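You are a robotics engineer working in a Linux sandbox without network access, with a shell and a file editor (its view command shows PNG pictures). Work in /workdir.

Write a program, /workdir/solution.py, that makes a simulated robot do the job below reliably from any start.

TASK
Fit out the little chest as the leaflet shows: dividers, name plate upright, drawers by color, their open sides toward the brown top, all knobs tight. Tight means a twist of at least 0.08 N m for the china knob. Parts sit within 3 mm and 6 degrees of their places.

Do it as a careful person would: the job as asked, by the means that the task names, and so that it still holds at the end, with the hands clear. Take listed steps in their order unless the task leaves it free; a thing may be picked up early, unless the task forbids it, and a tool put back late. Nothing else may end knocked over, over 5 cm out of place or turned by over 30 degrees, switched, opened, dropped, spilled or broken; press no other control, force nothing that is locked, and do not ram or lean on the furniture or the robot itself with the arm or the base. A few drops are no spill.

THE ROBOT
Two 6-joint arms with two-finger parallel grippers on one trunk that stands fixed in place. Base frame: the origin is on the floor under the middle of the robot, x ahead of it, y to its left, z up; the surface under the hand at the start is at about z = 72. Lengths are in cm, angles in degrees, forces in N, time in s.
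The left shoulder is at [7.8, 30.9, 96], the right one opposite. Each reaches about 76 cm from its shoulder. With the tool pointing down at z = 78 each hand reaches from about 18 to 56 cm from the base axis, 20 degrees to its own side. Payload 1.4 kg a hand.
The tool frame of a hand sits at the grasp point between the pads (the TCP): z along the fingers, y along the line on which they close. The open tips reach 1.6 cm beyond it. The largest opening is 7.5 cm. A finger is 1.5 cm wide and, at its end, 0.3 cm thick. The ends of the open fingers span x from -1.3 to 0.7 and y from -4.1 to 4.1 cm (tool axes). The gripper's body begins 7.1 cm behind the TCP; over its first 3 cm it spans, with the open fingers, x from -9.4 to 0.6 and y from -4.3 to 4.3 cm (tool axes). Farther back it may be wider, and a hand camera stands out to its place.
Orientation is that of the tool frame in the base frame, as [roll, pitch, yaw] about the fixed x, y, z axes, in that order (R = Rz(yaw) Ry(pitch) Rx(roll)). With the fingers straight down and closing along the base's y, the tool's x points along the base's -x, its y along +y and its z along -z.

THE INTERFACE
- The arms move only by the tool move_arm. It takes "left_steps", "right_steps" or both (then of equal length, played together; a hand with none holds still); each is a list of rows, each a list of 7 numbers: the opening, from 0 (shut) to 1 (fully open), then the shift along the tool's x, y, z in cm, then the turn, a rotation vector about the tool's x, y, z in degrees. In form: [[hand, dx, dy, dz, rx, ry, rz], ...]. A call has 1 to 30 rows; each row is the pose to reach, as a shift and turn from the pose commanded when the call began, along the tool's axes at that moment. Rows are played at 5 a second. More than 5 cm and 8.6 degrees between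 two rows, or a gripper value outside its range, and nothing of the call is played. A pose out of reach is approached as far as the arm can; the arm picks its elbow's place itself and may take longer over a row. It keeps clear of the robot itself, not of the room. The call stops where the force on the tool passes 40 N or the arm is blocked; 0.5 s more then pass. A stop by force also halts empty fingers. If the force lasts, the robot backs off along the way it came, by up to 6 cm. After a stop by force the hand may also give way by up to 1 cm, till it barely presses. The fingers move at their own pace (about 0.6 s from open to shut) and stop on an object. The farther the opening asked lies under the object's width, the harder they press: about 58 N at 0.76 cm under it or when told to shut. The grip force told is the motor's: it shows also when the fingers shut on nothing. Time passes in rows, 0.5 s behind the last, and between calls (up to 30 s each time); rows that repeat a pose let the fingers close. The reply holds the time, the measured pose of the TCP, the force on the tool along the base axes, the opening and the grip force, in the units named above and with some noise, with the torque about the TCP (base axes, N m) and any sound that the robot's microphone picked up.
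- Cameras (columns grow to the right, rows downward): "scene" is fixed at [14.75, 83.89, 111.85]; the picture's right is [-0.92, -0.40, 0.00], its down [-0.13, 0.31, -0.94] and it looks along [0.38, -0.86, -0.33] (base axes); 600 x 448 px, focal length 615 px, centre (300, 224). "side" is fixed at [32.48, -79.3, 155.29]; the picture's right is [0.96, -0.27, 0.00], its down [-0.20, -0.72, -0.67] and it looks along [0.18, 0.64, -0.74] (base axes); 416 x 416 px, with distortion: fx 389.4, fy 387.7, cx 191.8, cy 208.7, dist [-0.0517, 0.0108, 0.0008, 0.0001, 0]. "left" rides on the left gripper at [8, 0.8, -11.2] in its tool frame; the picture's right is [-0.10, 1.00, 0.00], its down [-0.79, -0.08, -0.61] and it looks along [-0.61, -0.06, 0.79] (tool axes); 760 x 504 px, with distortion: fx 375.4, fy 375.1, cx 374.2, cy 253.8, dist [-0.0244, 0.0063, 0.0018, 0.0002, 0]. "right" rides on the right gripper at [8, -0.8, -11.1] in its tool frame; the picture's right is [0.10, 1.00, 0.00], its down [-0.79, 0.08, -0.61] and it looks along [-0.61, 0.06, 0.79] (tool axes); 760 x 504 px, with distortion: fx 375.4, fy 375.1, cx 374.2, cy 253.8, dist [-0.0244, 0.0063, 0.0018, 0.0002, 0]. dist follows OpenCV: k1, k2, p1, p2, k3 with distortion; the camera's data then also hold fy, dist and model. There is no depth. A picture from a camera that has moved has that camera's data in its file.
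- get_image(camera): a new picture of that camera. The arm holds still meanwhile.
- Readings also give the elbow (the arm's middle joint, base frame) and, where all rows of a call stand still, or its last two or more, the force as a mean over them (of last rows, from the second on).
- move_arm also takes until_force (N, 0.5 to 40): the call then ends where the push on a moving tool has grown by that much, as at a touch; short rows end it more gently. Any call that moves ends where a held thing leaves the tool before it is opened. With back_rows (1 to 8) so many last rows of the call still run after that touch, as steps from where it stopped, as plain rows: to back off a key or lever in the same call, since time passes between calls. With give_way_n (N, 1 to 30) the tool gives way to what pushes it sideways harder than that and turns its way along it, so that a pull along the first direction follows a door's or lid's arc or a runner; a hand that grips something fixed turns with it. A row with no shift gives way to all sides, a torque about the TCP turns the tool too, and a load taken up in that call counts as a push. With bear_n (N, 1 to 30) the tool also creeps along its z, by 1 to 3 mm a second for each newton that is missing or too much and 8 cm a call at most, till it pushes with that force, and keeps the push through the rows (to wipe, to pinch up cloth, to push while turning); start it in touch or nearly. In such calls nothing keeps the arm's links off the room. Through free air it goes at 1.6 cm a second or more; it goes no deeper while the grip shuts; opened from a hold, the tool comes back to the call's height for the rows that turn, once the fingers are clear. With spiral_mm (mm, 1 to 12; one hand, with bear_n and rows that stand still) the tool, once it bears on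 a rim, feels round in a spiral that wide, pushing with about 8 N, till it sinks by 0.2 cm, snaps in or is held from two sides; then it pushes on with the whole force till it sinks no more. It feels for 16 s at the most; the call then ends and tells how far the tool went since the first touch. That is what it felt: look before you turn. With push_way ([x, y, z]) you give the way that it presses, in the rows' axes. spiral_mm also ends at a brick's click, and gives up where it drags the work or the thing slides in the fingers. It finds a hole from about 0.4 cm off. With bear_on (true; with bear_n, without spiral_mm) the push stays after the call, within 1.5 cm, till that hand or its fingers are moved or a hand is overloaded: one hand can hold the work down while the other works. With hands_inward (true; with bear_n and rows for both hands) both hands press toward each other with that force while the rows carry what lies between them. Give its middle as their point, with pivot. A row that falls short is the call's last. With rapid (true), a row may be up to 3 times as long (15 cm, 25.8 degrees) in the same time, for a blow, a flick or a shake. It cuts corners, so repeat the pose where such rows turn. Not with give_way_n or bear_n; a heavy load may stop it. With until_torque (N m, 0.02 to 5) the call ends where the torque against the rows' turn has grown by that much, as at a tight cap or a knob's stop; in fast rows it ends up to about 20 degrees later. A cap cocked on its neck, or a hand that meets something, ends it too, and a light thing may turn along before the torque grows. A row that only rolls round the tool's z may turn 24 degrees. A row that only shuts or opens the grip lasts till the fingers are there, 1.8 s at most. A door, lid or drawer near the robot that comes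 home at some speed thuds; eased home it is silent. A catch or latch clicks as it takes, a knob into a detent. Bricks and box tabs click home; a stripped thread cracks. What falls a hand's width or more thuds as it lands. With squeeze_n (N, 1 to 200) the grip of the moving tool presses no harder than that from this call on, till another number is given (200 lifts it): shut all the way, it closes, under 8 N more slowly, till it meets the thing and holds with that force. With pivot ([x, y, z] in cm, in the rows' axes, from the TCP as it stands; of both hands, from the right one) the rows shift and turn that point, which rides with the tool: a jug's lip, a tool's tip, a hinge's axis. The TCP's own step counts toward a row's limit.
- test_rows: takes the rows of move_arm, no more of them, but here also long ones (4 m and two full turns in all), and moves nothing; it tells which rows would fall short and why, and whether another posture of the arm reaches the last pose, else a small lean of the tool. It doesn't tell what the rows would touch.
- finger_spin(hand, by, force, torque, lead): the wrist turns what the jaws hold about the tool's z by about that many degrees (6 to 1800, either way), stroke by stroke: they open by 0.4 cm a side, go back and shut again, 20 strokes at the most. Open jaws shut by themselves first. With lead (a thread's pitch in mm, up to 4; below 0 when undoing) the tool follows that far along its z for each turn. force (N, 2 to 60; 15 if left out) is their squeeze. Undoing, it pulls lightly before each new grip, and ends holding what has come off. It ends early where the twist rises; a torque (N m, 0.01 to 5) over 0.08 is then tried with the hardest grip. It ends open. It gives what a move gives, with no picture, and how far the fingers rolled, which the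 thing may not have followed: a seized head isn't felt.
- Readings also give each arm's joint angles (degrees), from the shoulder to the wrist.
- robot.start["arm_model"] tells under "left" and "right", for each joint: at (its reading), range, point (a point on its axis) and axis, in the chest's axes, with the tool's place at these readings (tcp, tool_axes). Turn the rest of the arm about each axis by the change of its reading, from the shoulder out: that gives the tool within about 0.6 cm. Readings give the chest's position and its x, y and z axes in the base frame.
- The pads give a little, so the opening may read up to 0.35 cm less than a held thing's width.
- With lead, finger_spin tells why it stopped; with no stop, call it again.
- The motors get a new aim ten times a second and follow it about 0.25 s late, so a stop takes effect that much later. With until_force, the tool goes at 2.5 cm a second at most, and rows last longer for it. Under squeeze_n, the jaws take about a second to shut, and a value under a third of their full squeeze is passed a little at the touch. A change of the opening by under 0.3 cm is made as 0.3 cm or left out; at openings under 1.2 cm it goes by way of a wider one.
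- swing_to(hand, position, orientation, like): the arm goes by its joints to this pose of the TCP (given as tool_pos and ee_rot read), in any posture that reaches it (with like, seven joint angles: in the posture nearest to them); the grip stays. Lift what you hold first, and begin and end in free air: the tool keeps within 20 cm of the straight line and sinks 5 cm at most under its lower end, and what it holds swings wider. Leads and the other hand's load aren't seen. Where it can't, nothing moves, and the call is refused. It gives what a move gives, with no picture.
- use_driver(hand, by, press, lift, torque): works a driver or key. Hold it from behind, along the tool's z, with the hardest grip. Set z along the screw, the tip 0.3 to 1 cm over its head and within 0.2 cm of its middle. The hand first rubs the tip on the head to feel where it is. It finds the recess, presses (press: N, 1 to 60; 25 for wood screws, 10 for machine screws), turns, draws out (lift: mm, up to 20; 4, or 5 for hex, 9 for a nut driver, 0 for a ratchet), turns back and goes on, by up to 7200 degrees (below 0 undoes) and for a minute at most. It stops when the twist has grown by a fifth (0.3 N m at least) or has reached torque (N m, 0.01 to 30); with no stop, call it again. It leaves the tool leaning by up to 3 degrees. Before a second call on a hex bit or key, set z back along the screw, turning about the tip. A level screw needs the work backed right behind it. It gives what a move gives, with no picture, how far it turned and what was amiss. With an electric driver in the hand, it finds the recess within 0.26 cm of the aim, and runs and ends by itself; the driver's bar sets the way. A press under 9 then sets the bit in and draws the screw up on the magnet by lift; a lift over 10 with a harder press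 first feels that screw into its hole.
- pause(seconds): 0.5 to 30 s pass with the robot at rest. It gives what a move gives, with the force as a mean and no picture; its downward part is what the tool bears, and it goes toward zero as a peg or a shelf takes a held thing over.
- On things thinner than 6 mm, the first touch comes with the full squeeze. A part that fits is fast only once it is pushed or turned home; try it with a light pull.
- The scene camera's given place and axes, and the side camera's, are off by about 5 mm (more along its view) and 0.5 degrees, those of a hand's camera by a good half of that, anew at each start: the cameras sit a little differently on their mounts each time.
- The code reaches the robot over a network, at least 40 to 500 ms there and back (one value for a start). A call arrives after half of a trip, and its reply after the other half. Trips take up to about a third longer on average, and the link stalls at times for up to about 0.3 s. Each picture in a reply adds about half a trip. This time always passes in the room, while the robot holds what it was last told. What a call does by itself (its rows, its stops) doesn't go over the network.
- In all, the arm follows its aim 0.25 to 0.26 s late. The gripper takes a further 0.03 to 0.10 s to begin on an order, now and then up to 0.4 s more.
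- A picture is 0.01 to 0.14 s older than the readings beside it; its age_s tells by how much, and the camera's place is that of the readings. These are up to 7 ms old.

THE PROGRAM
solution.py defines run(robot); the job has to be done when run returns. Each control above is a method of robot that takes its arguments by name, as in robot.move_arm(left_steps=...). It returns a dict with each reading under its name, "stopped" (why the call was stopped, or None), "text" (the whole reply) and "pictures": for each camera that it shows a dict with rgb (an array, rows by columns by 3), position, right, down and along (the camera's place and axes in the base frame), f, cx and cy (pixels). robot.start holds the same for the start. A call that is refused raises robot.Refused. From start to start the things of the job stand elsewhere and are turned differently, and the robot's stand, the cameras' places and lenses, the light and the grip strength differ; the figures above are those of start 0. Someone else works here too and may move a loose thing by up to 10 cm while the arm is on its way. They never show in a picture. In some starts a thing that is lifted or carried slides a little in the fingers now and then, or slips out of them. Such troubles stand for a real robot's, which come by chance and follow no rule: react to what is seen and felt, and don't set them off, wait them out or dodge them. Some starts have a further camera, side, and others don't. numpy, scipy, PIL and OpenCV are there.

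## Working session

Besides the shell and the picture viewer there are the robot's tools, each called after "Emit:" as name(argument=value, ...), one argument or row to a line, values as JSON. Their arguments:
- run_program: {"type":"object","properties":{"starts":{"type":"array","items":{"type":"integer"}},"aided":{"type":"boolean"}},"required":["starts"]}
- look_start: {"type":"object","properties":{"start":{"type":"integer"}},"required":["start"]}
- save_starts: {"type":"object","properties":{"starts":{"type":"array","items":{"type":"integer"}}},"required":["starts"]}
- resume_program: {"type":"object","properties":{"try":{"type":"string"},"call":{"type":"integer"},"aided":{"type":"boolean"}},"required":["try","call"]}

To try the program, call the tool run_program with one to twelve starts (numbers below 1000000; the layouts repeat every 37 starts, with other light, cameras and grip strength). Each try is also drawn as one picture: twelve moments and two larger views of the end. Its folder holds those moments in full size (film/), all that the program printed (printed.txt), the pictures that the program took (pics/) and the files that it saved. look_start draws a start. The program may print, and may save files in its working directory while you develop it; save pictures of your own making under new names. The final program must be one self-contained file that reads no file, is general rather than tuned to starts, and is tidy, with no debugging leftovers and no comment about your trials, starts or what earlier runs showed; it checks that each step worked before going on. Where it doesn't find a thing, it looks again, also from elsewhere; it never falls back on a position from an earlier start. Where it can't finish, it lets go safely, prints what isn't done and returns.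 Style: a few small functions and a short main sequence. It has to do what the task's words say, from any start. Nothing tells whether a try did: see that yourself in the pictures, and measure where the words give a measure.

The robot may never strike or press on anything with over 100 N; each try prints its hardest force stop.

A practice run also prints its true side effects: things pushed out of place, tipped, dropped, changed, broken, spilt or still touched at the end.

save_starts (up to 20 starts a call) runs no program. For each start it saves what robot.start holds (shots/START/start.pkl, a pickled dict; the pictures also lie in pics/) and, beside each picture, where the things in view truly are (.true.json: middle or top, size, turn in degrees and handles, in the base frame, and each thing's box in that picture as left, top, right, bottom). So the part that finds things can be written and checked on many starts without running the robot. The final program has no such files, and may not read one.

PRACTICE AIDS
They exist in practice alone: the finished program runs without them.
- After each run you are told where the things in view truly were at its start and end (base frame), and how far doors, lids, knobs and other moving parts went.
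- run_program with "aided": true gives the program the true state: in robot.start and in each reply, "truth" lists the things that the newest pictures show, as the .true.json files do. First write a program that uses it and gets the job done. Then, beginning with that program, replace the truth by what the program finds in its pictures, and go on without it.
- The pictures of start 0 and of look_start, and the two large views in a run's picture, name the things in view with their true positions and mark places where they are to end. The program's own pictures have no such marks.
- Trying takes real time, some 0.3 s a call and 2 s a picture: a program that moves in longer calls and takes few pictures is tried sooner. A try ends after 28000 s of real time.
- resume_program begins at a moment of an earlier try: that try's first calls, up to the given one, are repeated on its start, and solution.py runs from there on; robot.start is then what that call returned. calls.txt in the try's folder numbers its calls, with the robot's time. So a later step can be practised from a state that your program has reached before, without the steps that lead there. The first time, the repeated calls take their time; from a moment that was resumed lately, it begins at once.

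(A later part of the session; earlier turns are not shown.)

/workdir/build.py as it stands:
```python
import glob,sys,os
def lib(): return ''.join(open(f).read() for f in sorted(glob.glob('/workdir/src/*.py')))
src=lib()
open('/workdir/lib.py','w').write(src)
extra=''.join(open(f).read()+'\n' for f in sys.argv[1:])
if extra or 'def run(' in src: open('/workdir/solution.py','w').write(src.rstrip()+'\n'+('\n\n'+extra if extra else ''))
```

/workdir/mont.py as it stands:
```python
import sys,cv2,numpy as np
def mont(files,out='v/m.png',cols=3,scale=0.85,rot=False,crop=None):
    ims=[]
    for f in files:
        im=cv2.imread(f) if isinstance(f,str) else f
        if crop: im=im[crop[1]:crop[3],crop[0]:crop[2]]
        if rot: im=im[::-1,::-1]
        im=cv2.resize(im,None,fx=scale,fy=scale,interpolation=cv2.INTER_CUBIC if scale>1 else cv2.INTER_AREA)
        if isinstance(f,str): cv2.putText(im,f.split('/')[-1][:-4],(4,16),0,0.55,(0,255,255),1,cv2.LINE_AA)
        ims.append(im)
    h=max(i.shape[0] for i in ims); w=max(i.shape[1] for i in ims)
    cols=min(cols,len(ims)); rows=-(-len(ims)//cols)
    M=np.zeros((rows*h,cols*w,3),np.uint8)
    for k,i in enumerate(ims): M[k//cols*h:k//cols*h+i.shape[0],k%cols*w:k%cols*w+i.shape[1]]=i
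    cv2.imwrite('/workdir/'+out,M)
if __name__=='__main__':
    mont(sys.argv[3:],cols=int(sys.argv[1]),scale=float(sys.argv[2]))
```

```bash
cd /workdir && cat src/60_find.py src/70_plan.py
```

```text
# ---------------------------------------------------------------- finding things

STEP = 0.5
MAP_X, MAP_Y = np.meshgrid(np.arange(5, 85, STEP), np.arange(-70, 80, STEP), indexing="ij")
BOARD_PAINT = (0.1, 0.09, 0.25)
CLEAR, DOUBTFUL = 0.68, 0.5


def mosaics(views, paint, heights):
    """Maps of how like the paint the views show each place, at each of the heights."""
    points = np.stack(np.broadcast_arrays(MAP_X, MAP_Y, np.reshape(heights, (-1, 1, 1))), -1).astype(np.float32)
    sums = np.zeros(points.shape[:-1] + (2,), np.float32)
    for view in views:
        nearness = (1 + np.square(points - view.eye).sum(-1, keepdims=True) / 30 ** 2) ** -3
        sums += nearness * view.sample(np.dstack([view.likeness(paint), view.free]), view.project(points))
    return sums[..., 0] / (sums[..., 1] + 0.005)


def find_boards(views):
    """The poses of the two boards on which the parts were laid out."""
    wood = np.minimum(2 * mosaics(views, BOARD_PAINT, BOARD)[0], 1)
    around = np.stack(np.meshgrid(*[np.arange(-22, 22.1, STEP)] * 2, indexing="ij"), -1)
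    yaws = np.arange(180) * DEG
    outlines = [off_board(turn("z", yaw), around) for yaw in yaws]
    scores = np.array([cv2.filter2D(wood, -1, -np.sin(out.clip(-3, 3) * np.pi / 3)) for out in outlines])
    boards = []
    for _ in range(2):
        way, *cell = np.unravel_index(scores.argmax(), scores.shape)
        boards.append(standing(MAP_X[*cell], MAP_Y[*cell], TABLE, yaws[way]))
        scores[:, np.hypot(MAP_X - MAP_X[*cell], MAP_Y - MAP_Y[*cell]) < 22] = 0
    return boards


def paint_spots(bench, kind, views):
    """Points at which the views agree in showing the kind's paint, the clearest first."""
    heights = TABLE + np.array([1.5, 2.7, 4.2, 5.7])
    maps = np.array([cv2.GaussianBlur(one, (0, 0), min(kind.shape.radius, 4) * 0.3 / STEP)
                     for one in mosaics(views, kind.paint, heights)])
    best = maps.max(0)
    best -= cv2.blur(best, (int(4 * kind.shape.radius / STEP),) * 2)
    best *= np.clip((14 - bench.beyond(np.dstack([MAP_X, MAP_Y]))) / 10, 0, 1)
    peaks = (best == cv2.dilate(best, np.ones((5, 5)))) & (best > 0.02)
    return np.c_[MAP_X[peaks], MAP_Y[peaks], heights[maps.argmax(0)[peaks]]][np.argsort(-best[peaks])]


def best_views(views, point, radius, covers, count=4):
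    """The views that show most of what lies around the point, and from nearest."""
    around = point + min(radius, 4) * np.array(circle(0, 0, 0, 1, 8) + [(0, 0, 0)] * 4)
    merits = np.array([(view.shows(around, covers).mean() - 0.5) / norm(view.eye - point) ** 2 for view in views])
    return [views[index] for index in np.argsort(-merits)[:count] if merits[index] > 0]


def fit_upright(shape, pose, view, spread, covers, **options):
    """A fit whose spread is given in the room's axes: sideways, in height, in lean and in turn."""
    spread = np.array(spread)[[0, 0, 1, 2, 2, 3]] * [1, 1, 1, DEG, DEG, DEG]
    return fit_shape(shape, pose, view, spread, covers=covers, axes=shift(*place(pose, shape.middle)), **options)


def merge_fits(shape, fits, views, prior):
    """One pose from a fit in each view: the mean turn, where the lines of sight meet."""
    weights = np.array([max(fit.quality - 0.5, 0.01) ** 2 for fit in fits])
    middles = [place(fit.pose, shape.middle) for fit in fits]
    sights = [unit(middle - view.eye) for middle, view in zip(middles, views)]
    across = [weight * (np.eye(3) - 0.98 * np.outer(sight, sight)) for weight, sight in zip(weights, sights)]
    pull = np.diag([0, 0, 0.03 * weights.sum()])
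    middle = np.linalg.solve(sum(across) + pull, sum(map(np.dot, across, middles)) + pull @ place(prior, shape.middle))
    pose = shift(*middle)
    pose[:3, :3] = Rotation.from_matrix([fit.pose[:3, :3] for fit in fits]).mean(weights).as_matrix()
    return pose @ shift(*-shape.middle)


def paint_match(kind, pose, views, covers):
    """How well the views show the kind's paint on the first box of its shape, from 0 to 1."""
    cube = np.c_[*grid(*[np.linspace(0, 1, 5)] * 3)]
    low, high = kind.shape.boxes[0]
    skin = carry(pose, low + (high - low) * cube[(cube % 1 == 0).sum(1) == 1])
    tones = np.vstack([view.tones_at(skin)[view.shows(skin, [*covers, (pose, kind.shape.boxes)])] for view in views])
    return np.exp(-(norm((np.median(tones, 0) - kind.paint) / PAINT_SPREAD) / 5.5) ** 4) if len(tones) else 0.0


def fit_in_views(kind, pose, views, covers):
    """Fits a part to all the views at once. Wrong paint lowers the quality."""
    shape = kind.resting
    for spread in ((0.7, 0.4, 6, 6), (0.4, 0.3, 4, 4)):
        pose = merge_fits(shape, [fit_upright(shape, pose, view, spread, covers) for view in views], views, pose)
    fits = [fit_upright(shape, pose, view, (0.2, 0.15, 1.5, 1.5), covers, reaches=(4, 3, 2)) for view in views]
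    counts = np.array([fit.count for fit in fits]) + 1e-6
    quality = np.average([fit.quality for fit in fits], weights=counts) * paint_match(kind, pose, views, covers)
    return Fit(pose, quality * min(counts.sum() / 30 / shape.radius, 1), counts.sum(), sum(fit.strain for fit in fits))


def recognize(bench, kind, spot, views, guesses=()):
    """The best fit of the kind near a spot, in whichever way it rests there."""
    covers, shape = bench.covers(), kind.resting
    poses = [shift(*spot[:2] - place(rest, kind.spot)[:2], bench.level(spot)) @ rest for rest in kind.rests]
    firsts = list(guesses)
    for view in views[:2]:
        scans = sorted((scan(shape, pose, view, shape.radius * 0.7, covers) for pose in poses), key=lambda one: -one[0])
        fits = [fit_upright(shape, pose, view, (1, 0.4, 8, 8), covers) for _, pose in scans[:8]]
        firsts += [fit.pose for fit in sorted(fits, key=lambda fit: -fit.evidence)[:3]]
    fits = [fit_in_views(kind, pose, views, covers) for pose in firsts]
    leans = lean_of(np.array(kind.rests))
    fits = [fit for fit in fits if vacant(bench, place(fit.pose, shape.middle))
            and abs(lean_of(fit.pose) - leans).min() < 14 * DEG]
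    return max(fits, key=lambda fit: fit.evidence, default=Fit(poses[0], 0.0, 0))


def vacant(bench, point):
    """Whether no known thing stands at the point."""
    return bench.clearance(np.array([[*point[:2], bench.level(point) + 1.5]]))[0] > 0.1


def find_parts(bench, kind, views):
    """Adds the missing parts of a kind to the bench, as far as the views show them."""
    doubtful = []
    for spot in paint_spots(bench, kind, views)[:30]:
        while len(bench.known(kind)) < kind.count and vacant(bench, spot):
            fit = recognize(bench, kind, spot, best_views(views, spot, kind.shape.radius, bench.covers()))
            if fit.quality < CLEAR + 0.05:
                doubtful += [fit] if fit.quality > DOUBTFUL else []
                break
            bench.parts.append(Part(kind, fit.pose))
    for fit in sorted(doubtful, key=lambda fit: -fit.evidence):
        if len(bench.known(kind)) < kind.count and vacant(bench, place(fit.pose, kind.shape.middle)):
            bench.parts.append(Part(kind, fit.pose))


def face_brightness(view, pose, xs, y, covers):
    points = carry(pose, np.c_[*grid(xs, [y], np.linspace(2, 3.6, 9))])
    seen = view.shows(points, covers)
    return np.median(view.tones_at(points[seen])[:, 0]) if seen.mean() > 0.3 else np.nan


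def open_side_vote(view, pose, covers):
    """Above 0 if the view shows that a drawer is open toward its y: dark there, between bright walls."""
    eye = place(invert(pose), view.eye)
    side = np.sign(eye[1])
    facing = side * unit(eye - [0, 2.2 * side, 2.5])[1]
    covers = [*covers, (pose, DRAWER.boxes)]
    inside = face_brightness(view, pose, np.linspace(-1.6, 1.6, 9), 2.2 * side, covers)
    walls = np.mean([face_brightness(view, pose, [x], 2.2 * side, covers) for x in (-2.33, 2.33)])
    openness = np.nansum([(walls - inside - 0.27) / 0.25, (-0.92 - inside) / 0.5])
    return side * np.clip(openness, -2, 2) * np.clip((facing - 0.2) / 0.3, 0, 1)


@cache
def word_pattern():
    drawn = cv2.putText(np.zeros((60, 260), np.uint8), "COLORS", (10, 45), cv2.FONT_HERSHEY_TRIPLEX, 1.5, 255, 3)
    x, y, width, height = cv2.boundingRect(drawn)
    word = np.float32(drawn[y - 8:y + height + 8, x:x + width])
    word = cv2.GaussianBlur(cv2.resize(word, (64, 16), interpolation=cv2.INTER_AREA), (0, 0), 0.8)
    return word - word.mean(1, keepdims=True)


def word_vote(view, pose, covers):
    """Above 0 if the view shows that the plate's word stands upright toward its y."""
    y, x = grid(np.arange(11.5, -12, -1) * 0.05, np.arange(-37.5, 38) * 0.05)
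    points = carry(pose, np.c_[x, y, np.ones_like(x)])
    seen = view.tones_at(points)[:, 0].reshape(24, 76)
    seen = seen - seen.mean(1, keepdims=True)
    upright, reverse = (cv2.matchTemplate(one.copy(), word_pattern(), cv2.TM_CCOEFF_NORMED).max()
                        for one in (seen, seen[::-1, ::-1]))
    return 5 * (upright - reverse) * view.shows(points, covers).mean()


def direction_vote(kind, pose, views, covers):
    """Above 0 if the part has this pose, below 0 if it is turned round. Some kinds are the same both ways."""
    vote = {DRAWER: open_side_vote, PLATE: word_vote}.get(kind.shape)
    if vote is None:
        return np.inf
    return sum(vote(view, fit_upright(kind.shape, pose, view, (0.3, 0.2, 2, 2), covers).pose, covers) for view in views)


# ---------------------------------------------------------------- planning

MARGIN = 0.9
REGRASP_COST = 6
PADS = shift(-0.3, 0, 0.8)
LEANS = np.array([0, -8, 8, -15, 15, -22, 22, -27, 27])
ROBOT_BODY = np.array([[-50, -44, 0], [16.5, 44, 87.5]])
HAND_BODY = Shape([rectangle(-9.4, 0.6, -6.3, 6.3, -7.1), rectangle(-9.4, 0.6, -6.3, 6.3, -12),
                   rectangle(5, 10.5, -2.5, 2.5, -10), rectangle(5, 10.5, -2.5, 2.5, -13.5),
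                   [(-4.4, 0, -2.7), (-8.6, 0, -7.1)], [(0.6, -4, -6), (0.6, 4, -6)], circle(-4.4, 0, -18, 3.3, 6)],
                  step=2.0).points


@dataclass
class Move:
    """The arm takes the part, which has the pose `part`, with the tool at `tool`, and brings it to `goal`."""
    arm: Arm
    grip: Grip
    part: np.ndarray
    tool: np.ndarray
    goal: np.ndarray
    final: bool


def hand_points(gap):
    return np.vstack([finger_shape(min(gap, FULL_GAP), 0.6).points, HAND_BODY])


def reach_costs(arm, tools, lift):
    """How awkward tool poses are, by the joints' ends and by the robot's own body."""
    room = np.min([arm.room(poses) for poses in (tools, shift(z=lift) @ tools, tools @ shift(z=-6))], 0)
    costs = penalty(room / DEG, 1, 12)
    fine = np.isfinite(costs)
    points = carry(tools[fine], np.vstack([HAND_BODY[::4], [0, 0, 1.6]]))
    off_base = np.maximum(np.hypot(points[..., 0] - 6, abs(points[..., 1]) - 30) - 9, points[..., 2] - 100)
    costs[fine] += penalty(np.minimum(outside(ROBOT_BODY, points), off_base).min(-1), -0.5, 2)
    return costs


def crowding_costs(bench, tools, gap, *but):
    """How near the hand comes to the things on the table, to the table itself, and to what may stand beyond."""
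    hand = hand_points(gap)
    points = carry(tools, hand)
    over_ground = points[..., 2] - bench.level(points) - 0.07 * (1.6 - hand[:, 2])
    beyond = np.where(points[..., 0] > 25, bench.beyond(points), 0)
    return (penalty(bench.clearance(points, *but).min(-1), -0.1, 1.2) + penalty(over_ground.min(-1), -0.1, 0.25)
            + np.maximum(beyond.max(-1) - 8, 0) / 2)


def hold_costs(bench, part, poses, leans=LEANS[:1], crowded=True):
    """The costs of holding the part at the poses, by pose, arm, grip, twin and lean of the tool."""
    kind, costs = part.kind, []
    for arm, grip in itertools.product(bench.arms, kind.grips):
        tools = poses[:, None, None] @ np.array(kind.twins)[:, None] @ leaning(grip, leans)
        usable = (tools[..., 2, 2] < -0.5) & (abs(tools[..., 2, 1]) < 0.6)
        cost = np.full(usable.shape, np.inf)
        cost[usable] = reach_costs(arm, tools[usable], 2.5 if crowded else 6)
        if crowded:
            fine = np.isfinite(cost)
            cost[fine] += crowding_costs(bench, tools[fine], grip.width + 2 * MARGIN, part)
        costs.append(cost + (leans / 9) ** 2)
    return np.stack(costs, 1).reshape(len(poses), len(bench.arms), len(kind.grips), len(kind.twins), len(leans))


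def leaning(grip, leans):
    """The grip with the tool leaning sideways, which lets it reach farther."""
    return grip.pose @ PADS @ turn("x", leans * DEG) @ invert(PADS)


def fitting_costs(bench, part, seats):
    """The costs of fitting the part at the seats, by seat, arm, grip and twin."""
    costs = hold_costs(bench, part, seats, crowded=False)[..., 0]
    costs += np.array([grip.fitting_cost for grip in part.kind.grips])[:, None]
    if part.kind is KNOBS:
        away = np.stack([norm(seats[:, :2, 3] - arm_base(arm.side)[:2, 3]) for arm in bench.arms], 1)
        screwing = penalty(np.minimum(51.5 - away, away - 20), 0, 4) + penalty(seats[:, :1, 3], 26, 29)
        costs += screwing[..., None, None]
    return costs


def taking_costs(bench, part):
    """The costs of taking the part where it is, by arm, grip, twin and lean: to set it down, and to fit it.
    Only a divider lines up with leaning pads, so that it can be fitted so."""
    leans = LEANS if part.kind.rails or part.kind.shape is DRAWER else LEANS[:1]
    costs = hold_costs(bench, part, part.pose[None], leans)[0] + [[[grip.cost]] for grip in part.kind.grips]
    return costs, costs if part.kind.rails else costs[..., :1]


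def free_stands(bench, part, avoid):
    """Poses in which the part can be set down on free and even ground, clear of the chest at the poses to avoid."""
    spots = shift(*grid(np.arange(26, 58, 3.5), np.arange(-46, 50, 3.5)))
    spots[:, 2, 3] = bench.level(spots[:, :3, 3])
    spots = spots[(bench.beyond(spots[:, :3, 3]) < 1) & (bench.clearance(spots[:, :3, 3] + [0, 0, 1], part) > 2.9)]
    for chest in avoid:
        spots = spots[outside(CHEST.bounds, carry(invert(chest), spots[:, :3, 3])) > part.kind.shape.radius + 4]
    stands = (spots[:, None] @ np.array(part.kind.stands)).reshape(-1, 4, 4)
    points = carry(stands, np.vstack([part.kind.shape.corners, part.kind.shape.points[::10]]))
    off = bench.off_boards(points)
    even = (off.min(-1) > 1.5) | (off.max(-1) < -1.5)
    return stands[even & (bench.clearance(points, part).min(-1) > 2) & (bench.beyond(points).max(-1) < 3)]


def stand_costs(bench, part, stands, fitting):
    """The costs of setting the part down at the stands, by stand, arm, grip and twin, with all moves after that."""
    holding = hold_costs(bench, part, stands)[..., 0]
    hold = holding.min(3)
    again = hold + [grip.cost for grip in part.kind.grips] + REGRASP_COST * (5 if part.kind.rails else 1)
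    onward = fitting.min(2)
    for _ in range(3):
        rest = (again + onward).min((1, 2), initial=np.inf) + norm(stands[:, :3, 3] - bench.chest.middle) / 30
        onward = np.minimum(onward, (hold + rest[:, None, None]).min(0, initial=np.inf))
    return holding + np.minimum(rest, 80)[:, None, None, None]


def plan_move(bench, part, goal, avoid=()):
    """The part's next move: to its goal if one hand can take it there, else to a stand from where that is easier.
    With poses of the chest to avoid, it is only to be moved aside."""
    kind, goals = part.kind, goal[None]
    to_stand, to_fit = taking_costs(bench, part)
    fitting = fitting_costs(bench, part, goals)
    totals = fitting + to_fit.min((2, 3))[..., None] + (np.inf if len(avoid) else 0)
    if totals.min() > REGRASP_COST:
        stands = free_stands(bench, part, avoid)
        by_stands = stand_costs(bench, part, stands, fitting[0]) + to_stand.min((2, 3))[..., None]
        goals, totals = np.vstack([goals, stands]), np.vstack([totals, by_stands])
    if totals.min() > (120 if len(avoid) else 80):
        raise Trouble("no hand can take it there")
    goal, arm, grip, goal_twin = np.unravel_index(totals.argmin(), totals.shape)
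    taking = (to_stand if goal else to_fit)[arm, grip]
    twin, lean = np.unravel_index(taking.argmin(), taking.shape)
    pose = part.pose @ kind.twins[twin]
    return Move(bench.arms[arm], kind.grips[grip], pose, pose @ leaning(kind.grips[grip], LEANS[lean]),
                goals[goal] @ kind.twins[goal_twin], goal == 0)


def working_costs(bench, chests, jobs):
    """How hard the jobs, pairs of a kind and a seat, are with the chest at each of the poses."""
    costs = np.zeros(len(chests))
    for kind, seat in jobs:
        fine = np.isfinite(costs)
        parts = bench.loose(kind) or [Part(kind, UPRIGHT)]
        direct = np.max([taking_costs(bench, part)[1].min((2, 3)) for part in parts[:2]], 0)
        handed = REGRASP_COST * (8 if kind.rails else 0.3)
        taking = np.minimum(direct - min(direct.min(), 20), handed)
        costs[fine] += (fitting_costs(bench, parts[0], chests[fine] @ seat).min(3) + taking).min((1, 2))
    return costs


def in_the_way(bench, ways):
    """For ways of the chest, each a row of poses: which of the loose parts stand in it."""
    blocking = {}
    for part in bench.parts:
        if part.kind in KINDS and part.seat is None:
            room = outside(CHEST.bounds, carry(invert(ways), carry(part.pose, part.shape.corners))).min(-1)
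            blocking[part] = room.min(1) < np.minimum(room[:, 0] - 0.2, 1.0)
    return blocking


def plan_drag(bench, jobs):
    """The move that drags the chest to where the jobs are easiest, or None if it may stay."""
    chest = bench.chest
    x, y, yaw = grid(np.arange(-18, 7, 2), np.arange(-14, 15, 2), np.arange(-75, 76, 15) * DEG)
    parts = np.linspace(0, 1, 7)
    ways = shift(np.outer(x, parts), np.outer(y, parts)) @ chest.pose @ turn("z", np.outer(yaw, parts))
    rim = carry(ways, Shape([rectangle(-10.4, 10.4, -7.2, 9.15, 1)], step=2).points)
    room = np.minimum(bench.off_boards(rim), np.where(rim[..., 0] < chest.pose[0, 3], 8.7, 3) - bench.beyond(rim))
    free = (room >= np.minimum(room[:, :1] - 0.2, 1.2)).all((1, 2))
    goals, effort = ways[free, -1], np.hypot(x, y)[free] / 4 + abs(yaw[free]) / (15 * DEG)
    work = working_costs(bench, goals, jobs)
    clearing = sum(blocks * (100 if part.kind.rails else 5) for part, blocks in in_the_way(bench, ways[free]).items())
    holding = hold_costs(bench, chest, chest.pose[None]) + hold_costs(bench, chest, goals, crowded=False)
    totals = holding[..., 0, 0] + [grip.cost for grip in FRAME.grips] + (work + effort + clearing)[:, None, None]
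    if work[effort == 0].min() <= totals.min() + 4:
        return None
    goal, arm, grip = np.unravel_index(totals.argmin(), totals.shape)
    return Move(bench.arms[arm], FRAME.grips[grip], chest.pose, chest.pose @ FRAME.grips[grip].pose, goals[goal], False)
```

```bash
cd /workdir && cat src/75_look.py src/80_handle.py
```

```text
# ---------------------------------------------------------------- moving about and looking

TRAVEL = 87.5


def overhead(arm, pose):
    """The pose at the height for travel, drawn in toward the arm's base as far as the reach demands."""
    inward = unit((arm_base(arm.side) - pose)[:3, 3] * [1, 1, 0])
    poses = shift(*np.outer(np.arange(10), inward).T) @ shift(z=max(TRAVEL - pose[2, 3], 0)) @ pose
    return poses[np.minimum(arm.room(poses), 5 * DEG).argmax()]


def rise(arm):
    if arm.tool[2, 3] < TRAVEL - 1.5:
        arm.line(overhead(arm, arm.tool), step=2.5)


def park(arm):
    if norm((arm.tool - rest_pose(arm))[:3, 3]) > 4:
        rise(arm)
        arm.swing(rest_pose(arm))


def travel(bench, arm, pose):
    """Takes the arm to a pose over the top of all things, with the other arm out of the way."""
    for other in bench.arms:
        if other is not arm:
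            park(other)
    rise(arm)
    arm.swing(overhead(arm, pose))
    if pose[2, 3] < TRAVEL:
        arm.line(pose, step=2.5)


def view_options(bench, arm, target, points, *but):
    """Tool poses that show the points round a target, their costs, and the ways from the target to the camera."""
    yaws, pitches, tilts = np.arange(-180, 180, 15) * DEG, np.array([-10, 5, 20, 32]) * DEG, np.array([-20, 0, 20]) * DEG
    poses = np.vstack([viewing_poses(arm, target, distance, yaws, pitches, tilts) for distance in (22, 26, 32)])
    costs = reach_costs(arm, poses, 0) + penalty(poses[:, 2, 3], 83, 84.5)
    poses, costs = poses[np.isfinite(costs)], costs[np.isfinite(costs)]
    eyes = place(poses, arm.mount[:3, 3])
    hidden = 1 - np.mean([uncovered(eyes, point, bench.covers(*but)) for point in points], 0)
    costs += crowding_costs(bench, poses, 0) + 8 * hidden + (norm(eyes - target) - 22) / 4
    return poses, costs + bench.chance.uniform(0, 1, len(costs)), unit(eyes - target)


def look_closely(bench, part):
    """Two views of a part from nearby and from different sides, of which one faces a broad side."""
    points = carry(part.pose, (part.shape.corners + part.shape.middle) / 2)
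    choices = []
    for arm in bench.arms:
        poses, costs, ways = view_options(bench, arm, part.middle, points, part)
        facing = 12 * np.maximum(0.6 - abs(ways @ part.pose[:3, 1]), 0)
        alike = 12 * np.maximum(0.65 - norm(ways[:, None] - ways), 0)
        rolls = arm.solve(poses)[:, 5]
        pairs = (costs + facing)[:, None] + costs + alike + 0.5 * abs(rolls[:, None] - rolls)
        if pairs.size:
            away = norm((arm.tool - part.pose)[:2, 3]) / 30
            choices.append((pairs.min() + away, arm, poses[list(np.unravel_index(pairs.argmin(), pairs.shape))]))
    if not choices:
        return []
    _, arm, poses = min(choices, key=lambda choice: choice[0])
    return [view_from(bench, arm, pose) for pose in poses]


def view_from(bench, arm, pose):
    rise(arm)
    arm.opening = 0.0
    travel(bench, arm, pose)
    return arm.look()


def view_of(bench, target):
    """A view of a point from wherever that is easiest, or None."""
    options = [(arm, *view_options(bench, arm, target, [target + [0, 0, 4]])[:2]) for arm in bench.arms]
    arm, poses, costs = min(options, key=lambda one: one[2].min(initial=np.inf) + norm(one[0].tool[:3, 3] - target) / 15)
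    return view_from(bench, arm, poses[costs.argmin()]) if len(poses) else None


def search(bench, kind, near):
    """Looks over the table, the ground near a point first, till a loose part of the kind shows."""
    targets = np.c_[*grid(np.arange(22, 72, 11), np.arange(-55, 65, 13), [TABLE + 2])]
    targets = targets[bench.beyond(targets) < 7]
    views = []
    for some in np.array_split(targets[np.argsort(norm(targets - near))], len(targets) // 4):
        views += [view for target in some[np.argsort(some[:, 1])] if (view := view_of(bench, target))]
        find_parts(bench, kind, views[-12:])
        if bench.loose(kind):
            return
    raise Trouble("it isn't in sight")


def settled(bench, kind, pose):
    """The pose, made level where the part stands upright, and with its lowest point on the ground."""
    off = bench.off_boards(carry(pose, kind.shape.corners))
    even = off.min() > 0.5 or off.max() < -0.5
    if lean_of(pose) < (14 if even or kind.rails or kind is KNOBS else 4) * DEG:
        pose = standing(*place(pose, kind.spot), yaw_of(pose)) @ shift(*-np.array(kind.spot))
    elif kind is KNOBS:
        pose = pose @ turn("z", np.arctan2(pose[2, 1], pose[2, 0]))
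    lowest = carry(pose, kind.shape.points)[:, 2].min()
    level = BOARD if (off.max() < 0 if even else lowest > (TABLE + BOARD) / 2) else TABLE
    return shift(z=level - lowest) @ pose


def locate(bench, kind, part=None):
    """Makes sure from nearby where a loose part of the kind is and which way round. If it is gone, searches it."""
    near = bench.chest.middle
    for attempt in range(5):
        if not bench.loose(kind):
            search(bench, kind, near)
        part = part if part in bench.parts else min(bench.loose(kind), key=lambda one: norm(one.middle - near))
        views, near = look_closely(bench, part), part.middle
        bench.parts.remove(part)
        fit = recognize(bench, kind, place(part.pose, kind.spot), views, [part.pose] if views else [])
        vote = direction_vote(kind, fit.pose, views, bench.covers())
        if fit.quality > CLEAR - 0.03 * attempt and abs(vote) > 1 - 0.15 * attempt:
            part.pose = settled(bench, kind, fit.pose @ turn("z", np.pi * (vote < 0)))
            bench.parts.append(part)
            return part
        find_parts(bench, kind, views)
    raise Trouble("it can't be made out")


def see_chest(bench, view):
    """Updates the chest's pose from a view, also if it has been moved."""
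    chest = bench.chest.pose
    level = standing(*chest[:2, 3], TABLE, yaw_of(chest))
    covers = bench.covers(bench.chest)
    fit = best_fit(CHEST, [chest], view, loose(1, 2), covers=covers, anchor=level)
    if fit.quality < CLEAR:
        found = spot_chest(view, level @ turn("z", np.arange(-30, 31, 5) * DEG), 11, bench.covers(bench.chest, *bench.fitted()))
        bench.move_chest(found.pose)
        fit = max(fit, best_fit(CHEST, [found.pose], view, loose(1, 2), covers=bench.covers(bench.chest)),
                  key=lambda one: one.evidence)
    bench.move_chest(fit.pose if fit.quality > DOUBTFUL else chest)
    if fit.quality <= DOUBTFUL:
        raise Trouble("the chest isn't where it was")


# ---------------------------------------------------------------- taking and setting down

SNUG = np.array([0.2, 0.05, 0.2, 0.8 * DEG, 1.2 * DEG, 0.5 * DEG])


class Hold:
    """A part in a hand. `inner` is its pose in the tool's axes, `seat` its goal in the chest's."""

    def __init__(self, bench, part, move):
        self.bench, self.part, self.move, self.arm = bench, part, move, move.arm
        self.seat = invert(bench.chest.pose) @ move.goal
        planned = invert(move.grip.pose) if part.kind.rails else invert(move.tool) @ move.part
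        off = to_twist(invert(self.arm.tool) @ part.pose @ invert(planned))
        self.inner = self.grasped = from_twist(off * [1, 0, 1, 0, 1, 0]) @ planned

    def tools(self, poses):
        return poses @ invert(self.inner)

    def at(self, offsets):
        """The tool poses that hold the part at these offsets from its seat."""
        return self.tools(self.bench.chest.pose @ self.seat @ offsets)

    @property
    def offset(self):
        return invert(self.bench.chest.pose @ self.seat) @ self.arm.tool @ self.inner

    def fit(self, view, inners, anchor=None):
        tool = self.arm.tool
        fits = [fit_shape(self.part.kind.shape, tool @ inner, view, SNUG, (6, 4, 3, 2), axes=tool @ PADS,
                          anchor=None if anchor is None else tool @ anchor) for inner in inners]
        return max(fits, key=lambda fit: fit.evidence)

    def see_part(self, view, doubt=0.78):
        """Updates the part's pose in the hand. If it doesn't fit well where it was, it may have slid."""
        fit = self.fit(view, [self.inner, *shift([-0.4, -0.2, 0.2, 0.4]) @ self.grasped], self.grasped)
        if fit.quality < doubt:
            x, z, pitch = grid(np.arange(-3, 4) * 0.3, [-0.3, 0.1, 0.5, 0.9], np.arange(-24, 25, 6) * DEG)
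            slides = PADS @ shift(x, 0, z) @ turn("y", pitch) @ invert(PADS)
            lean = to_twist(invert(self.move.grip.pose) @ invert(self.grasped))[3]
            lined_up = PADS @ turn("x", lean * np.array([0.5, 1])) @ invert(PADS)
            slid = self.fit(view, np.vstack([slides, lined_up]) @ self.grasped)
            if slid.quality > fit.quality + 0.06:
                fit, self.grasped = slid, invert(self.arm.tool) @ slid.pose
        if fit.quality < DOUBTFUL:
            raise Trouble("it doesn't sit well in the hand")
        self.inner, self.part.pose = invert(self.arm.tool) @ fit.pose, fit.pose

    def look(self, hovering=True):
        """Looks at the chest and, unless that hides it, at the part in the hand."""
        view = self.arm.look()
        self.part.pose = self.arm.tool @ self.inner
        if hovering:
            self.see_part(view)
        see_chest(self.bench, view)
        if self.part.kind is KNOBS and hovering:
            self.seat[:3, 3] = place(invert(self.bench.chest.pose) @ see_front(self, view).pose, (0, 0, 5.2))
        return view

    def hover(self, offset):
        """Brings the part to an offset from its seat, by sight."""
        for wobble in (False, True):
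            self.arm.line(self.at(offset), wobble=wobble)
            self.look()

    def let_go(self, margin=0.6):
        self.part.pose = self.arm.tool @ self.inner
        self.arm.set_gap(self.move.grip.width + 2 * margin, rows=4)
        self.bench.hold = None
        self.arm.line(self.arm.tool @ shift(z=-5), step=1.5)


def sight_again(bench, part, view, radius):
    """Updates the pose of a part that the hand is nearing."""
    if part is bench.chest:
        return see_chest(bench, view)
    covers = bench.covers(part)
    fits = [fit_upright(part.shape, pose, view, (0.8, 0.15, 4 if part.kind.rails else 1.5, 4), covers)
            for pose in (part.pose, scan(part.shape, part.pose, view, radius, covers)[1])]
    fit = max(fits, key=lambda fit: fit.evidence)
    if fit.quality * paint_match(part.kind, fit.pose, [view], covers) < 0.58:
        raise Trouble("it isn't where it was")
    part.pose = shift(*place(fit.pose, part.kind.spot)) @ turn("z", yaw_of(fit.pose @ invert(part.pose))) @ shift(
        *-place(part.pose, part.kind.spot)) @ part.pose


def grasp(bench, part, move):
    """Closes the fingers on a part, with two looks on the way down."""
    arm, grip = move.arm, invert(move.part) @ move.tool
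    part.pose = move.part
    rise(arm)
    arm.reset_aim()
    arm.opening = min((move.grip.width + 2 * MARGIN) / FULL_GAP, 1)
    travel(bench, arm, move.tool @ shift(z=-6))
    sight_again(bench, part, arm.look(), 2)
    if norm((part.pose - move.part)[:3, 3]) > 2.5:
        raise Trouble("it has been moved")
    arm.line(part.pose @ grip @ shift(z=-3))
    sight_again(bench, part, arm.look(), 1)
    arm.shake(part.pose @ grip @ shift(z=np.interp(np.arange(16), [0, 9], [-2.7, 0])))
    if norm((arm.tool - part.pose @ grip)[:3, 3]) > 1.2:
        raise Trouble("the fingers met something")
    arm.set_gap(0, rows=5, squeeze_n=200)
    if not -0.45 < arm.gap - move.grip.width < 1.2 or arm.gap < 0.15:
        raise Trouble("the fingers didn't close on it")


def pick_up(bench, part, move):
    grasp(bench, part, move)
    if part.kind.rails and bench.level(part.middle) == BOARD:
        bench.parts.append(Part(Kind("rails", part.kind.rails), part.pose))
    arm, hold = move.arm, Hold(bench, part, move)
    bench.hold = hold
    arm.line(shift(z=2.5) @ arm.tool, step=1)
    rise(arm)
    hold.see_part(arm.look())
    return hold


def set_down(hold, stand):
    arm = hold.arm
    travel(hold.bench, arm, hold.tools(shift(z=3) @ stand))
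    hold.see_part(arm.look())
    arm.shake(hold.tools(shift(z=np.interp(np.arange(16), [0, 9], [2.7, 0.05])) @ stand))
    hold.let_go(MARGIN)


def recover(bench):
    """After trouble: sets down what a hand still holds, and takes the hands up."""
    hold, bench.hold = bench.hold, None
    for arm in bench.arms:
        with contextlib.suppress(Trouble, arm.robot.Refused):
            if hold and hold.arm is arm and arm.gap > max(hold.move.grip.width - 0.6, 0.15):
                arm.line(shift(z=3) @ arm.tool)
                stands = free_stands(bench, hold.part, ())
                grip = hold.part.kind.grips.index(hold.move.grip)
                costs = hold_costs(bench, hold.part, stands)[:, bench.arms.index(arm), grip, 0, 0]
                set_down(hold, stands[(costs + lean_of(stands)).argmin()])
        with contextlib.suppress(Trouble, arm.robot.Refused):
            if arm.tool[2, 3] < TRAVEL - 1.5:
                arm.set_gap(arm.gap + 1.5)
                arm.line(arm.tool @ shift(z=-3))
                rise(arm)
        arm.reset_aim()


def drag_chest(bench, move):
    arm = move.arm
    grasp(bench, bench.chest, move)
    way = blend(bench.chest.pose, move.goal, np.linspace(0, 1, 13)[1:])
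    arm.play(arm.spaced(arm.solve(way @ move.grip.pose), 1.2))
    arm.shake(np.tile(move.goal @ move.grip.pose, (10, 1, 1)))
    bench.move_chest(arm.tool @ invert(move.grip.pose))
    arm.set_gap(move.grip.width + 2 * MARGIN, rows=4)
    arm.line(arm.tool @ shift(z=-5))
    see_chest(bench, view_of(bench, bench.chest.middle))


def bring_chest(bench, jobs):
    """Drags the chest to where both arms can work on it, after moving aside what is in the way."""
    for _ in range(7):
        try:
            move = plan_drag(bench, jobs)
            if move is None:
                return
            way = blend(move.part, move.goal, np.linspace(0, 1, 7))
            blocking = [part for part, blocks in in_the_way(bench, way[None]).items() if blocks[0]]
            for part in blocking:
                part = locate(bench, part.kind, part)
                aside = plan_move(bench, part, move.goal @ dict(jobs)[part.kind], way)
                set_down(pick_up(bench, part, aside), aside.goal)
            if not blocking:
                drag_chest(bench, move)
        except Trouble as trouble:
            print("Moving the chest:", trouble)
            recover(bench)
```

```bash
cd /workdir && cat src/85_fit.py src/90_main.py; cat show.py; cat ed.py
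```

```text
# ---------------------------------------------------------------- fitting

def spiral(rows, radius, heights):
    """Offsets that wind outward and back to the middle, at heights given for parts of the way."""
    parts = np.linspace(0, 1, rows)
    radii = radius * np.interp(parts, [0, 0.25, 0.8, 1], [0, 0.3, 1, 0])
    angles = 0.75 * np.arange(rows)
    return shift(radii * np.cos(angles), radii * np.sin(angles), np.interp(parts, *zip(*heights)))


def slide_divider(hold):
    """Sets the near end into its groove, then lowers the far end and slides the divider down."""
    arm, half = hold.arm, hold.part.kind.shape.bounds[1, 0]
    rows = np.arange(22)

    def near_end(x, y, z, raised, yaw=0):
        return shift(x - half, y, RIM - FLOOR + z) @ turn("z", yaw) @ turn("y", -raised / half / 2) @ shift(half)

    def near_end_seen():
        hold.look(hovering=False)
        return place(hold.offset, (-half, 0, 0))

    travel(hold.bench, arm, hold.at(near_end(0, 0, 3.5, 1.5)))
    for _ in range(6):
        hold.hover(near_end(0, 0, 1.4, 1.5))
        feeling = 0.2 * np.sin(rows * 2 * np.pi / 9) * (rows < 18)
        arm.shake(hold.at(near_end(0, feeling, np.interp(rows, [0, 3, 21], [0.9, 0.2, -1.1]), 1.5)))
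        _, across, height = near_end_seen()
        if height < RIM - FLOOR - 0.4 and abs(across) < 0.14:
            raised = np.interp(rows, [0, 2, 21], [1.5, 1, -0.45])
            arm.shake(hold.at(near_end(-0.2, 0, -1.1, raised, 0.1 / half * np.sin(rows * 2 * np.pi / 7))))
            near_end_seen()
            arm.shake(hold.at(shift(z=np.linspace(3.5, -0.2, 12))))
            if near_end_seen()[2] < 0.8:
                return
        arm.line(shift(z=RIM - FLOOR + 1.5 - place(hold.offset, (-half, 0, 0))[2]) @ arm.tool, step=1)
    raise Trouble("it doesn't enter the grooves")


def lower_into(hold, entry, offsets, enough):
    """Hovers over the seat and feels the way down by the offsets, till the part has sunk to a height."""
    travel(hold.bench, hold.arm, hold.at(shift(z=entry + 3.5)))
    for _ in range(6):
        hold.hover(shift(z=entry + 1.6))
        hold.arm.shake(hold.at(offsets))
        hold.look(hovering=False)
        if enough(hold):
            return
        hold.arm.line(shift(z=entry + 1.5 - hold.offset[2, 3]) @ hold.arm.tool, step=1)
    raise Trouble("it doesn't go in")


def slide_drawer(hold):
    """The fingers let go above the other drawers, and it slides down the rest of the way."""
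    lower_into(hold, 4.3, spiral(22, 0.15, [(0, 5.3), (0.15, 4.6), (1, 3.0)]), lambda hold: hold.offset[2, 3] < 3.8)
    hold.arm.shake(hold.at(shift(z=np.linspace(3.0, 1.0, 10))))


def pin_plate(hold):
    offsets = spiral(44, 0.2, [(0, 1.7), (0.07, 1.0), (0.3, -0.1), (1, -0.6)])
    twists = turn("z", 1.5 * DEG * np.sin(np.arange(44) * 2 * np.pi / 11) * (np.arange(44) < 38))
    lower_into(hold, 0.75, offsets @ twists, lambda hold: hold.offset[2, 3] < 0.4)


def see_front(hold, view, lift=0.0):
    """Fits the front of the drawer under a knob's seat, lifted by so much."""
    bench = hold.bench
    drawer = min((part for part in bench.fitted() if part.kind in DRAWERS),
                 key=lambda part: norm((part.seat - hold.seat)[:2, 3]))
    spread = np.array([0.15, 0.15, 0.1 if lift else 0.05, 0.3 * DEG, 0.3 * DEG, 2 * DEG])
    return fit_shape(FRONT, drawer.pose @ shift(z=lift), view, spread, (4, 3, 2), bench.covers(drawer, bench.chest))


def caught_stud(hold):
    """Tries the knob with a light pull: on its stud, it takes the drawer along."""
    before = hold.offset[2, 3]
    if before > 1.3:
        return False
    hold.arm.shake(hold.at(shift(z=np.linspace(before, before + 1.3, 8))))
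    view = hold.look(hovering=False)
    lift = hold.offset[2, 3] - before
    return see_front(hold, view, lift).evidence > see_front(hold, view).evidence


def rolled(hold, start, end, height):
    """Joint angles that turn the hand about the knob's seat, from one roll of the wrist to another."""
    yaws = np.arange(-180, 180) * DEG
    rolls = hold.arm.solve(hold.at(standing(0, 0, height, yaws)))[:, 5]
    order = np.argsort(rolls)
    wanted = np.linspace(start, end, int(abs(end - start) / (7.4 * DEG)) + 2)[1:]
    return hold.arm.solve(hold.at(standing(0, 0, height, np.interp(wanted, rolls[order], np.unwrap(yaws[order])))))


def regrip(hold, roll, look):
    arm = hold.arm
    arm.set_gap(5, rows=2)
    arm.send(rolled(hold, arm.aim[5], roll, 0.5))
    if look:
        hold.look(hovering=False)
    arm.play(rolled(hold, roll, roll, 0.4))
    arm.set_gap(0, rows=6, squeeze_n=20)
    if not 1.9 < arm.gap < 2.6:
        raise Trouble("the knob isn't on its stud")


def screw_knob(hold):
    """Sets the knob on its stud and turns it, stroke by stroke, till the fingers slip on it."""
    arm, end = hold.arm, 106 * DEG
    lower_into(hold, 1.0, spiral(44, 0.25, [(0, 2), (0.07, 1.3), (0.33, 0), (1, -0.3)]), caught_stud)
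    arm.shake(hold.at(shift(z=np.linspace(1.7, 0, 8))))
    hold.bench.hold = None
    for stroke in range(24):
        stopped = arm.send(rolled(hold, min(arm.aim[5], end - 10 * DEG), end, -0.4), until_torque=0.12, squeeze_n=20)
        if stopped:
            regrip(hold, min(arm.aim[5], 60 * DEG), True)
            arm.play(rolled(hold, arm.aim[5], arm.aim[5] + 35 * DEG, -0.4))
            if arm.reply[arm.name + "_torque"][2] > 0.17:
                return
        regrip(hold, -end, stroke % 3 == 0)
    raise Trouble("it doesn't get tight")


def height_in_chest(bench, part, view):
    """How far above its seat a view shows a fitted part, or None if it isn't there."""
    see_chest(bench, view)
    shape = FRONT if part.kind in DRAWERS else part.kind.shape
    spread = np.array([0.08, 0.08, 0.25, 1.5 * DEG, 1.5 * DEG, 2 * DEG])
    fits = [fit_shape(shape, part.pose @ shift(z=z), view, spread, (5, 3, 2), bench.covers(part))
            for z in np.arange(0, 2.6, 0.5)]
    fit = max(fits, key=lambda fit: fit.evidence + 0.1 * fit.count * (fit is fits[0]))
    return (invert(part.pose) @ fit.pose)[2, 3] if fit.quality > DOUBTFUL else None


def press_home(bench, part, arm):
    """Presses a part down with the shut fingertips, beside its middle."""
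    top = place(part.pose, (1.5, 0, part.shape.boxes[0, 1, 2] if part.kind in DRAWERS else part.shape.bounds[1, 2]))
    tools = pointing_down(*top, np.arange(0, 360, 15) * DEG, 11 * DEG) @ shift(z=-1.6)
    tool = tools[reach_costs(arm, tools, 4).argmin()]
    arm.opening = 0.0
    travel(bench, arm, shift(z=4) @ tool)
    arm.shake(shift(z=np.linspace(3.5, -1.2, 16)) @ tool)
    arm.line(shift(z=6) @ tool)


def check_seated(bench, part, arm):
    """Looks whether a fitted part is home, and presses it if it stands high. If it is elsewhere, it is loose again."""
    height = height_in_chest(bench, part, arm.look())
    for _ in range(3):
        if height is not None and height < 0.3:
            return
        if height is not None and part.kind is not KNOBS:
            press_home(bench, part, arm)
        height = height_in_chest(bench, part, view_of(bench, part.middle))
    if height is None or height >= 0.3:
        part.seat = None
        raise Trouble("it isn't home")


# ---------------------------------------------------------------- the job

CELLS = [shift(x * CELL_X, y * CELL_Y / 2) for y in (1, -1) for x in (-1, 0, 1)]
STEPS = [(slide_divider, [(LONG, shift(z=FLOOR))]),
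         (slide_divider, [(SHORT, standing(x * CELL_X / 2, 0, FLOOR, 90 * DEG)) for x in (-1, 1)]),
         (pin_plate, [(NAME_PLATE, shift(0, 6.85, RIM))]),
         (slide_drawer, [(kind, shift(z=0.95) @ cell) for kind, cell in zip(DRAWERS, CELLS)]),
         (screw_knob, [(KNOBS, shift(z=6.15) @ cell) for cell in CELLS])]


def open_jobs(bench, steps=STEPS):
    done = [part.seat for part in bench.fitted()] if bench else []
    return [(kind, seat) for _, jobs in steps for kind, seat in jobs if not any(seat is one for one in done)]


def take_stock(arms):
    for arm in arms:
        arm.swing(rest_pose(arm))
    chest, views = calibrate(arms)
    bench = Bench(arms, chest, find_boards(views))
    for kind in KINDS:
        find_parts(bench, kind, views)
    return bench


def fit_part(bench, kind, seat, insert):
    """Brings a part of the kind to its seat, by way of the table if it must be turned or change hands."""
    part = None
    for _ in range(6):
        part = locate(bench, kind, part)
        move = plan_move(bench, part, bench.chest.pose @ seat)
        hold = pick_up(bench, part, move)
        if move.final:
            insert(hold)
            hold.let_go()
            part.seat, part.pose = seat, bench.chest.pose @ seat
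            return check_seated(bench, part, move.arm)
        set_down(hold, move.goal)


def do_step(bench, step):
    """Tries the step's jobs in turn till all are done. Tells whether they are."""
    for _ in range(5):
        for kind, seat in open_jobs(bench, [step]):
            try:
                fit_part(bench, kind, seat, step[0])
            except (Trouble, bench.arms[0].robot.Refused) as trouble:
                print(f"{kind.name}: {trouble}")
                recover(bench)
        if not open_jobs(bench, [step]):
            return True
    return False


def run(robot):
    arms, bench = [Arm(robot, "right"), Arm(robot, "left")], None
    try:
        bench = take_stock(arms)
        bring_chest(bench, open_jobs(bench))
        all(do_step(bench, step) for step in STEPS)
        for arm in arms:
            park(arm)
    except (Trouble, robot.Refused) as trouble:
        print("Stopped:", trouble)
    missing = [kind.name for kind, _ in open_jobs(bench)]
    print("Not fitted: " + ", ".join(missing) if missing else "The chest is fitted out.")
from dl import *
from mont import mont
import sys,lib
def show(run,idx,cols=3,scale=.8,box=None,dots=True):
    d=load(run); ims=[]
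    for i in idx or range(len(d['log'])):
        e=d['log'][i]; v=view_of(d,e); s=max(scale,1); im=cv2.resize(v.raw[:,:,::-1],None,fx=s,fy=s,interpolation=cv2.INTER_CUBIC)
        for k,(n,pose) in enumerate(e['fits'] if dots else []):
            P,_=getattr(lib,n).edges(place(invert(pose),v.eye)); P=carry(pose,P); P=P[v.shows(P)]
            for q in (v.project(P)+.5)*s-.5: cv2.circle(im,tuple(q.round().astype(int)),int(s>1.4),[(0,255,0),(255,0,0),(0,0,255)][k%3],-1)
        im=np.ascontiguousarray(im[::-1,::-1])
        if box: im=im[int(box[1]*s):int(box[3]*s),int(box[0]*s):int(box[2]*s)].copy()
        cv2.putText(im,f"{i} c{e['call']}",(4,20),0,.7,(0,255,255),2); ims.append(im)
    mont(ims,cols=cols,scale=min(scale,1))
if __name__=='__main__':
    a=sys.argv; show(a[1],eval(a[2]) if len(a)>2 else None,*(eval(x) for x in a[3:]))
def sub(path,a,b,n=1):
    path=path if '/' in path or '.' in path else __import__('glob').glob(f'/workdir/src/{path}_*.py')[0]
    s=open(path).read(); assert a in s,(path,a); open(path,'w').write(s.replace(a,b,n))
def cut(path,a,b,new=''):
    path=path if '/' in path or '.' in path else __import__('glob').glob(f'/workdir/src/{path}_*.py')[0]
    s=open(path).read(); i=s.index(a); j=s.index(b,i) if b else len(s); open(path,'w').write(s[:i]+new+s[j:])
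```

```bash
cd /workdir && python build.py dev_log.py
```

```text
(no output)
```

Emit:
run_program(
  starts=[5],
  aided=true,
)

```text
start 5: the program ran to its end; ended at 1439 s after 769 calls; force stops 0; side effects: none; picture: runs/030_start5/film.png
truly, at the start (base frame, cm): little chest frame middle [42.9, 5.0, 74.9], turned -7.0 degrees; long divider middle [52.7, -21.5, 75.1], turned -90.0 degrees; short divider middle [43.0, -25.0, 75.1], turned 0.0 degrees; short divider middle [43.0, -30.3, 75.1], turned 0.0 degrees; name plate middle [32.0, -27.5, 73.4], turned -90.0 degrees; red mini drawer middle [41.5, 33.5, 76.0], turned -90.0 degrees; yellow mini drawer middle [51.4, 47.5, 76.0], turned 151.0 degrees; green mini drawer middle [36.0, 53.5, 75.1], turned 0.0 degrees; pink mini drawer middle [52.5, 35.7, 76.0], turned -95.0 degrees; teal mini drawer middle [41.5, 43.5, 76.0], turned 90.0 degrees; grey mini drawer middle [28.6, 35.2, 76.0], turned 31.0 degrees; china knob middle [41.8, -7.9, 73.2], turned 157.0 degrees; china knob middle [46.8, -21.5, 74.1], turned 28.0 degrees; china knob middle [41.4, -15.4, 74.1], turned 49.0 degrees; china knob middle [39.1, -22.1, 74.1], turned 93.0 degrees; china knob middle [25.7, 0.4, 73.2], turned -27.0 degrees
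truly, at the end (base frame, cm): little chest frame middle [36.3, 1.6, 74.9], turned 5.0 degrees; long divider middle [36.4, 0.8, 74.8], turned -175.0 degrees; short divider middle [32.5, -20.9, 73.7], turned 122.0 degrees; short divider middle [39.3, 1.1, 74.8], turned 95.0 degrees; name plate middle [32.0, -27.5, 73.4], turned -89.0 degrees; red mini drawer middle [41.5, 33.5, 76.0], turned -90.0 degrees; yellow mini drawer middle [51.4, 47.5, 76.0], turned 151.0 degrees; green mini drawer middle [36.0, 53.5, 75.1], turned 0.0 degrees; pink mini drawer middle [50.8, 40.1, 76.0], turned -95.0 degrees; teal mini drawer middle [41.5, 43.5, 76.0], turned 90.0 degrees; grey mini drawer middle [28.6, 35.2, 76.0], turned 31.0 degrees; china knob middle [41.8, -7.9, 73.2], turned 157.0 degrees; china knob middle [46.8, -21.5, 74.1], turned 28.0 degrees; china knob middle [41.4, -15.4, 74.1], turned 50.0 degrees; china knob middle [39.1, -22.1, 74.1], turned 94.0 degrees; china knob middle [25.5, 0.4, 73.2], turned -30.0 degrees
.6] y97 t21
short divider: the arm fell short
197/372s CP 4 short divider
202/380s  close q0.00 vote inf pics [66, 67]
210/397s  close q0.77 vote inf pics [68, 69]
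210/397s LOCATE short divider [ 43.3 -30.7  75.1] l0 y0 T[43.0, -30.3, 75.1] y0 t0
210/397s  plan right w0.5 slant0 lean0 roll-2 room38 -> SEAT [41.3  2.3] l0
215/403s   sight #70 [-0.06  0.15  0.13] paint 0.99
217/404s   sight #71 [0.01 0.03 0.03] paint 0.99
219/410s   grasped [ 0.06 -0.   -0.17 -0.05  0.08  0.08] gap 0.41
222/413s   held #72 q[0.83] [-0.1  0.   0.3  0.3 -0.2  0.1] gap 0.41
226/419s    #73 off [ 0.61 -2.55  7.96 -0.39 -7.88  1.43] cq0.88 [-2.3 -0.7 -2.1] q[0.81] [-0.  -0.   0.2  0.2 -0.1  0.1] T[41.9, 1.6, 82.7] y96 t8
228/425s    #74 off [ 0.    0.39  6.65  0.18 -8.1   0.13] cq0.89 [ 0.3  0.  -0.1] q[0.8] [-0.  -0.   0.2  0.2 -0.2  0.1] T[39.0, 0.8, 81.4] y95 t8
230/431s    #75 off [ 0.15 -0.04  4.56 -0.33 -8.6   0.17] cq0.83 [ 0.  -0.1 -0.2]  T[39.4, 0.9, 79.3] y95 t9
232/437s    #76 off [-0.02 -0.04  3.61  0.62  1.16 -0.31] cq0.82 [-0.2 -0.1  0.1]  T[39.4, 1.1, 78.3] y95 t1
234/440s    #77 off [ 0.06 -0.04  0.3  -0.56 -0.21  0.19] cq0.79 [ 0.2 -0.1 -0.3]  T[39.4, 1.1, 75.0] y95 t0
234/440s   let go tz 0.02 [1.2, -0.7, 1.1]
237/444s   HEIGHT #78 short divider 0.05 T[39.3, 1.1, 74.8] y95 t0
237/444s CP 5 short divider
237/444s SEARCH short divider
short divider: it isn't in sight
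346/657s CP 6 short divider
346/657s SEARCH short divider
short divider: it isn't in sight
457/860s CP 7 short divider
457/860s SEARCH short divider
529/997s  close q0.38 vote inf pics [151, 152]
529/997s SEARCH short divider
552/1035s  close q0.36 vote inf pics [157, 158]
560/1049s  close q0.31 vote inf pics [159, 160]
566/1059s  close q0.20 vote inf pics [161, 162]
573/1071s  close q0.48 vote inf pics [163, 164]
short divider: it can't be made out
577/1078s CP 8 short divider
584/1087s  close q0.34 vote inf pics [165, 166]
584/1087s SEARCH short divider
608/1127s  close q0.26 vote inf pics [171, 172]
608/1127s SEARCH short divider
661/1223s  close q0.55 vote inf pics [185, 186]
661/1223s SEARCH short divider
short divider: it isn't in sight
Not fitted: short divider, name plate, red drawer, yellow drawer, green drawer, pink drawer, teal drawer, grey drawer, knob, knob, knob, knob, knob, knob
769/1439s END real 1400s pics 215 open ['short divider', 'name plate', 'red drawer', 'yellow drawer', 'green drawer', 'pink drawer', 'teal drawer', 'grey drawer', 'knob', 'knob', 'knob', 'knob', 'knob', 'knob']
```

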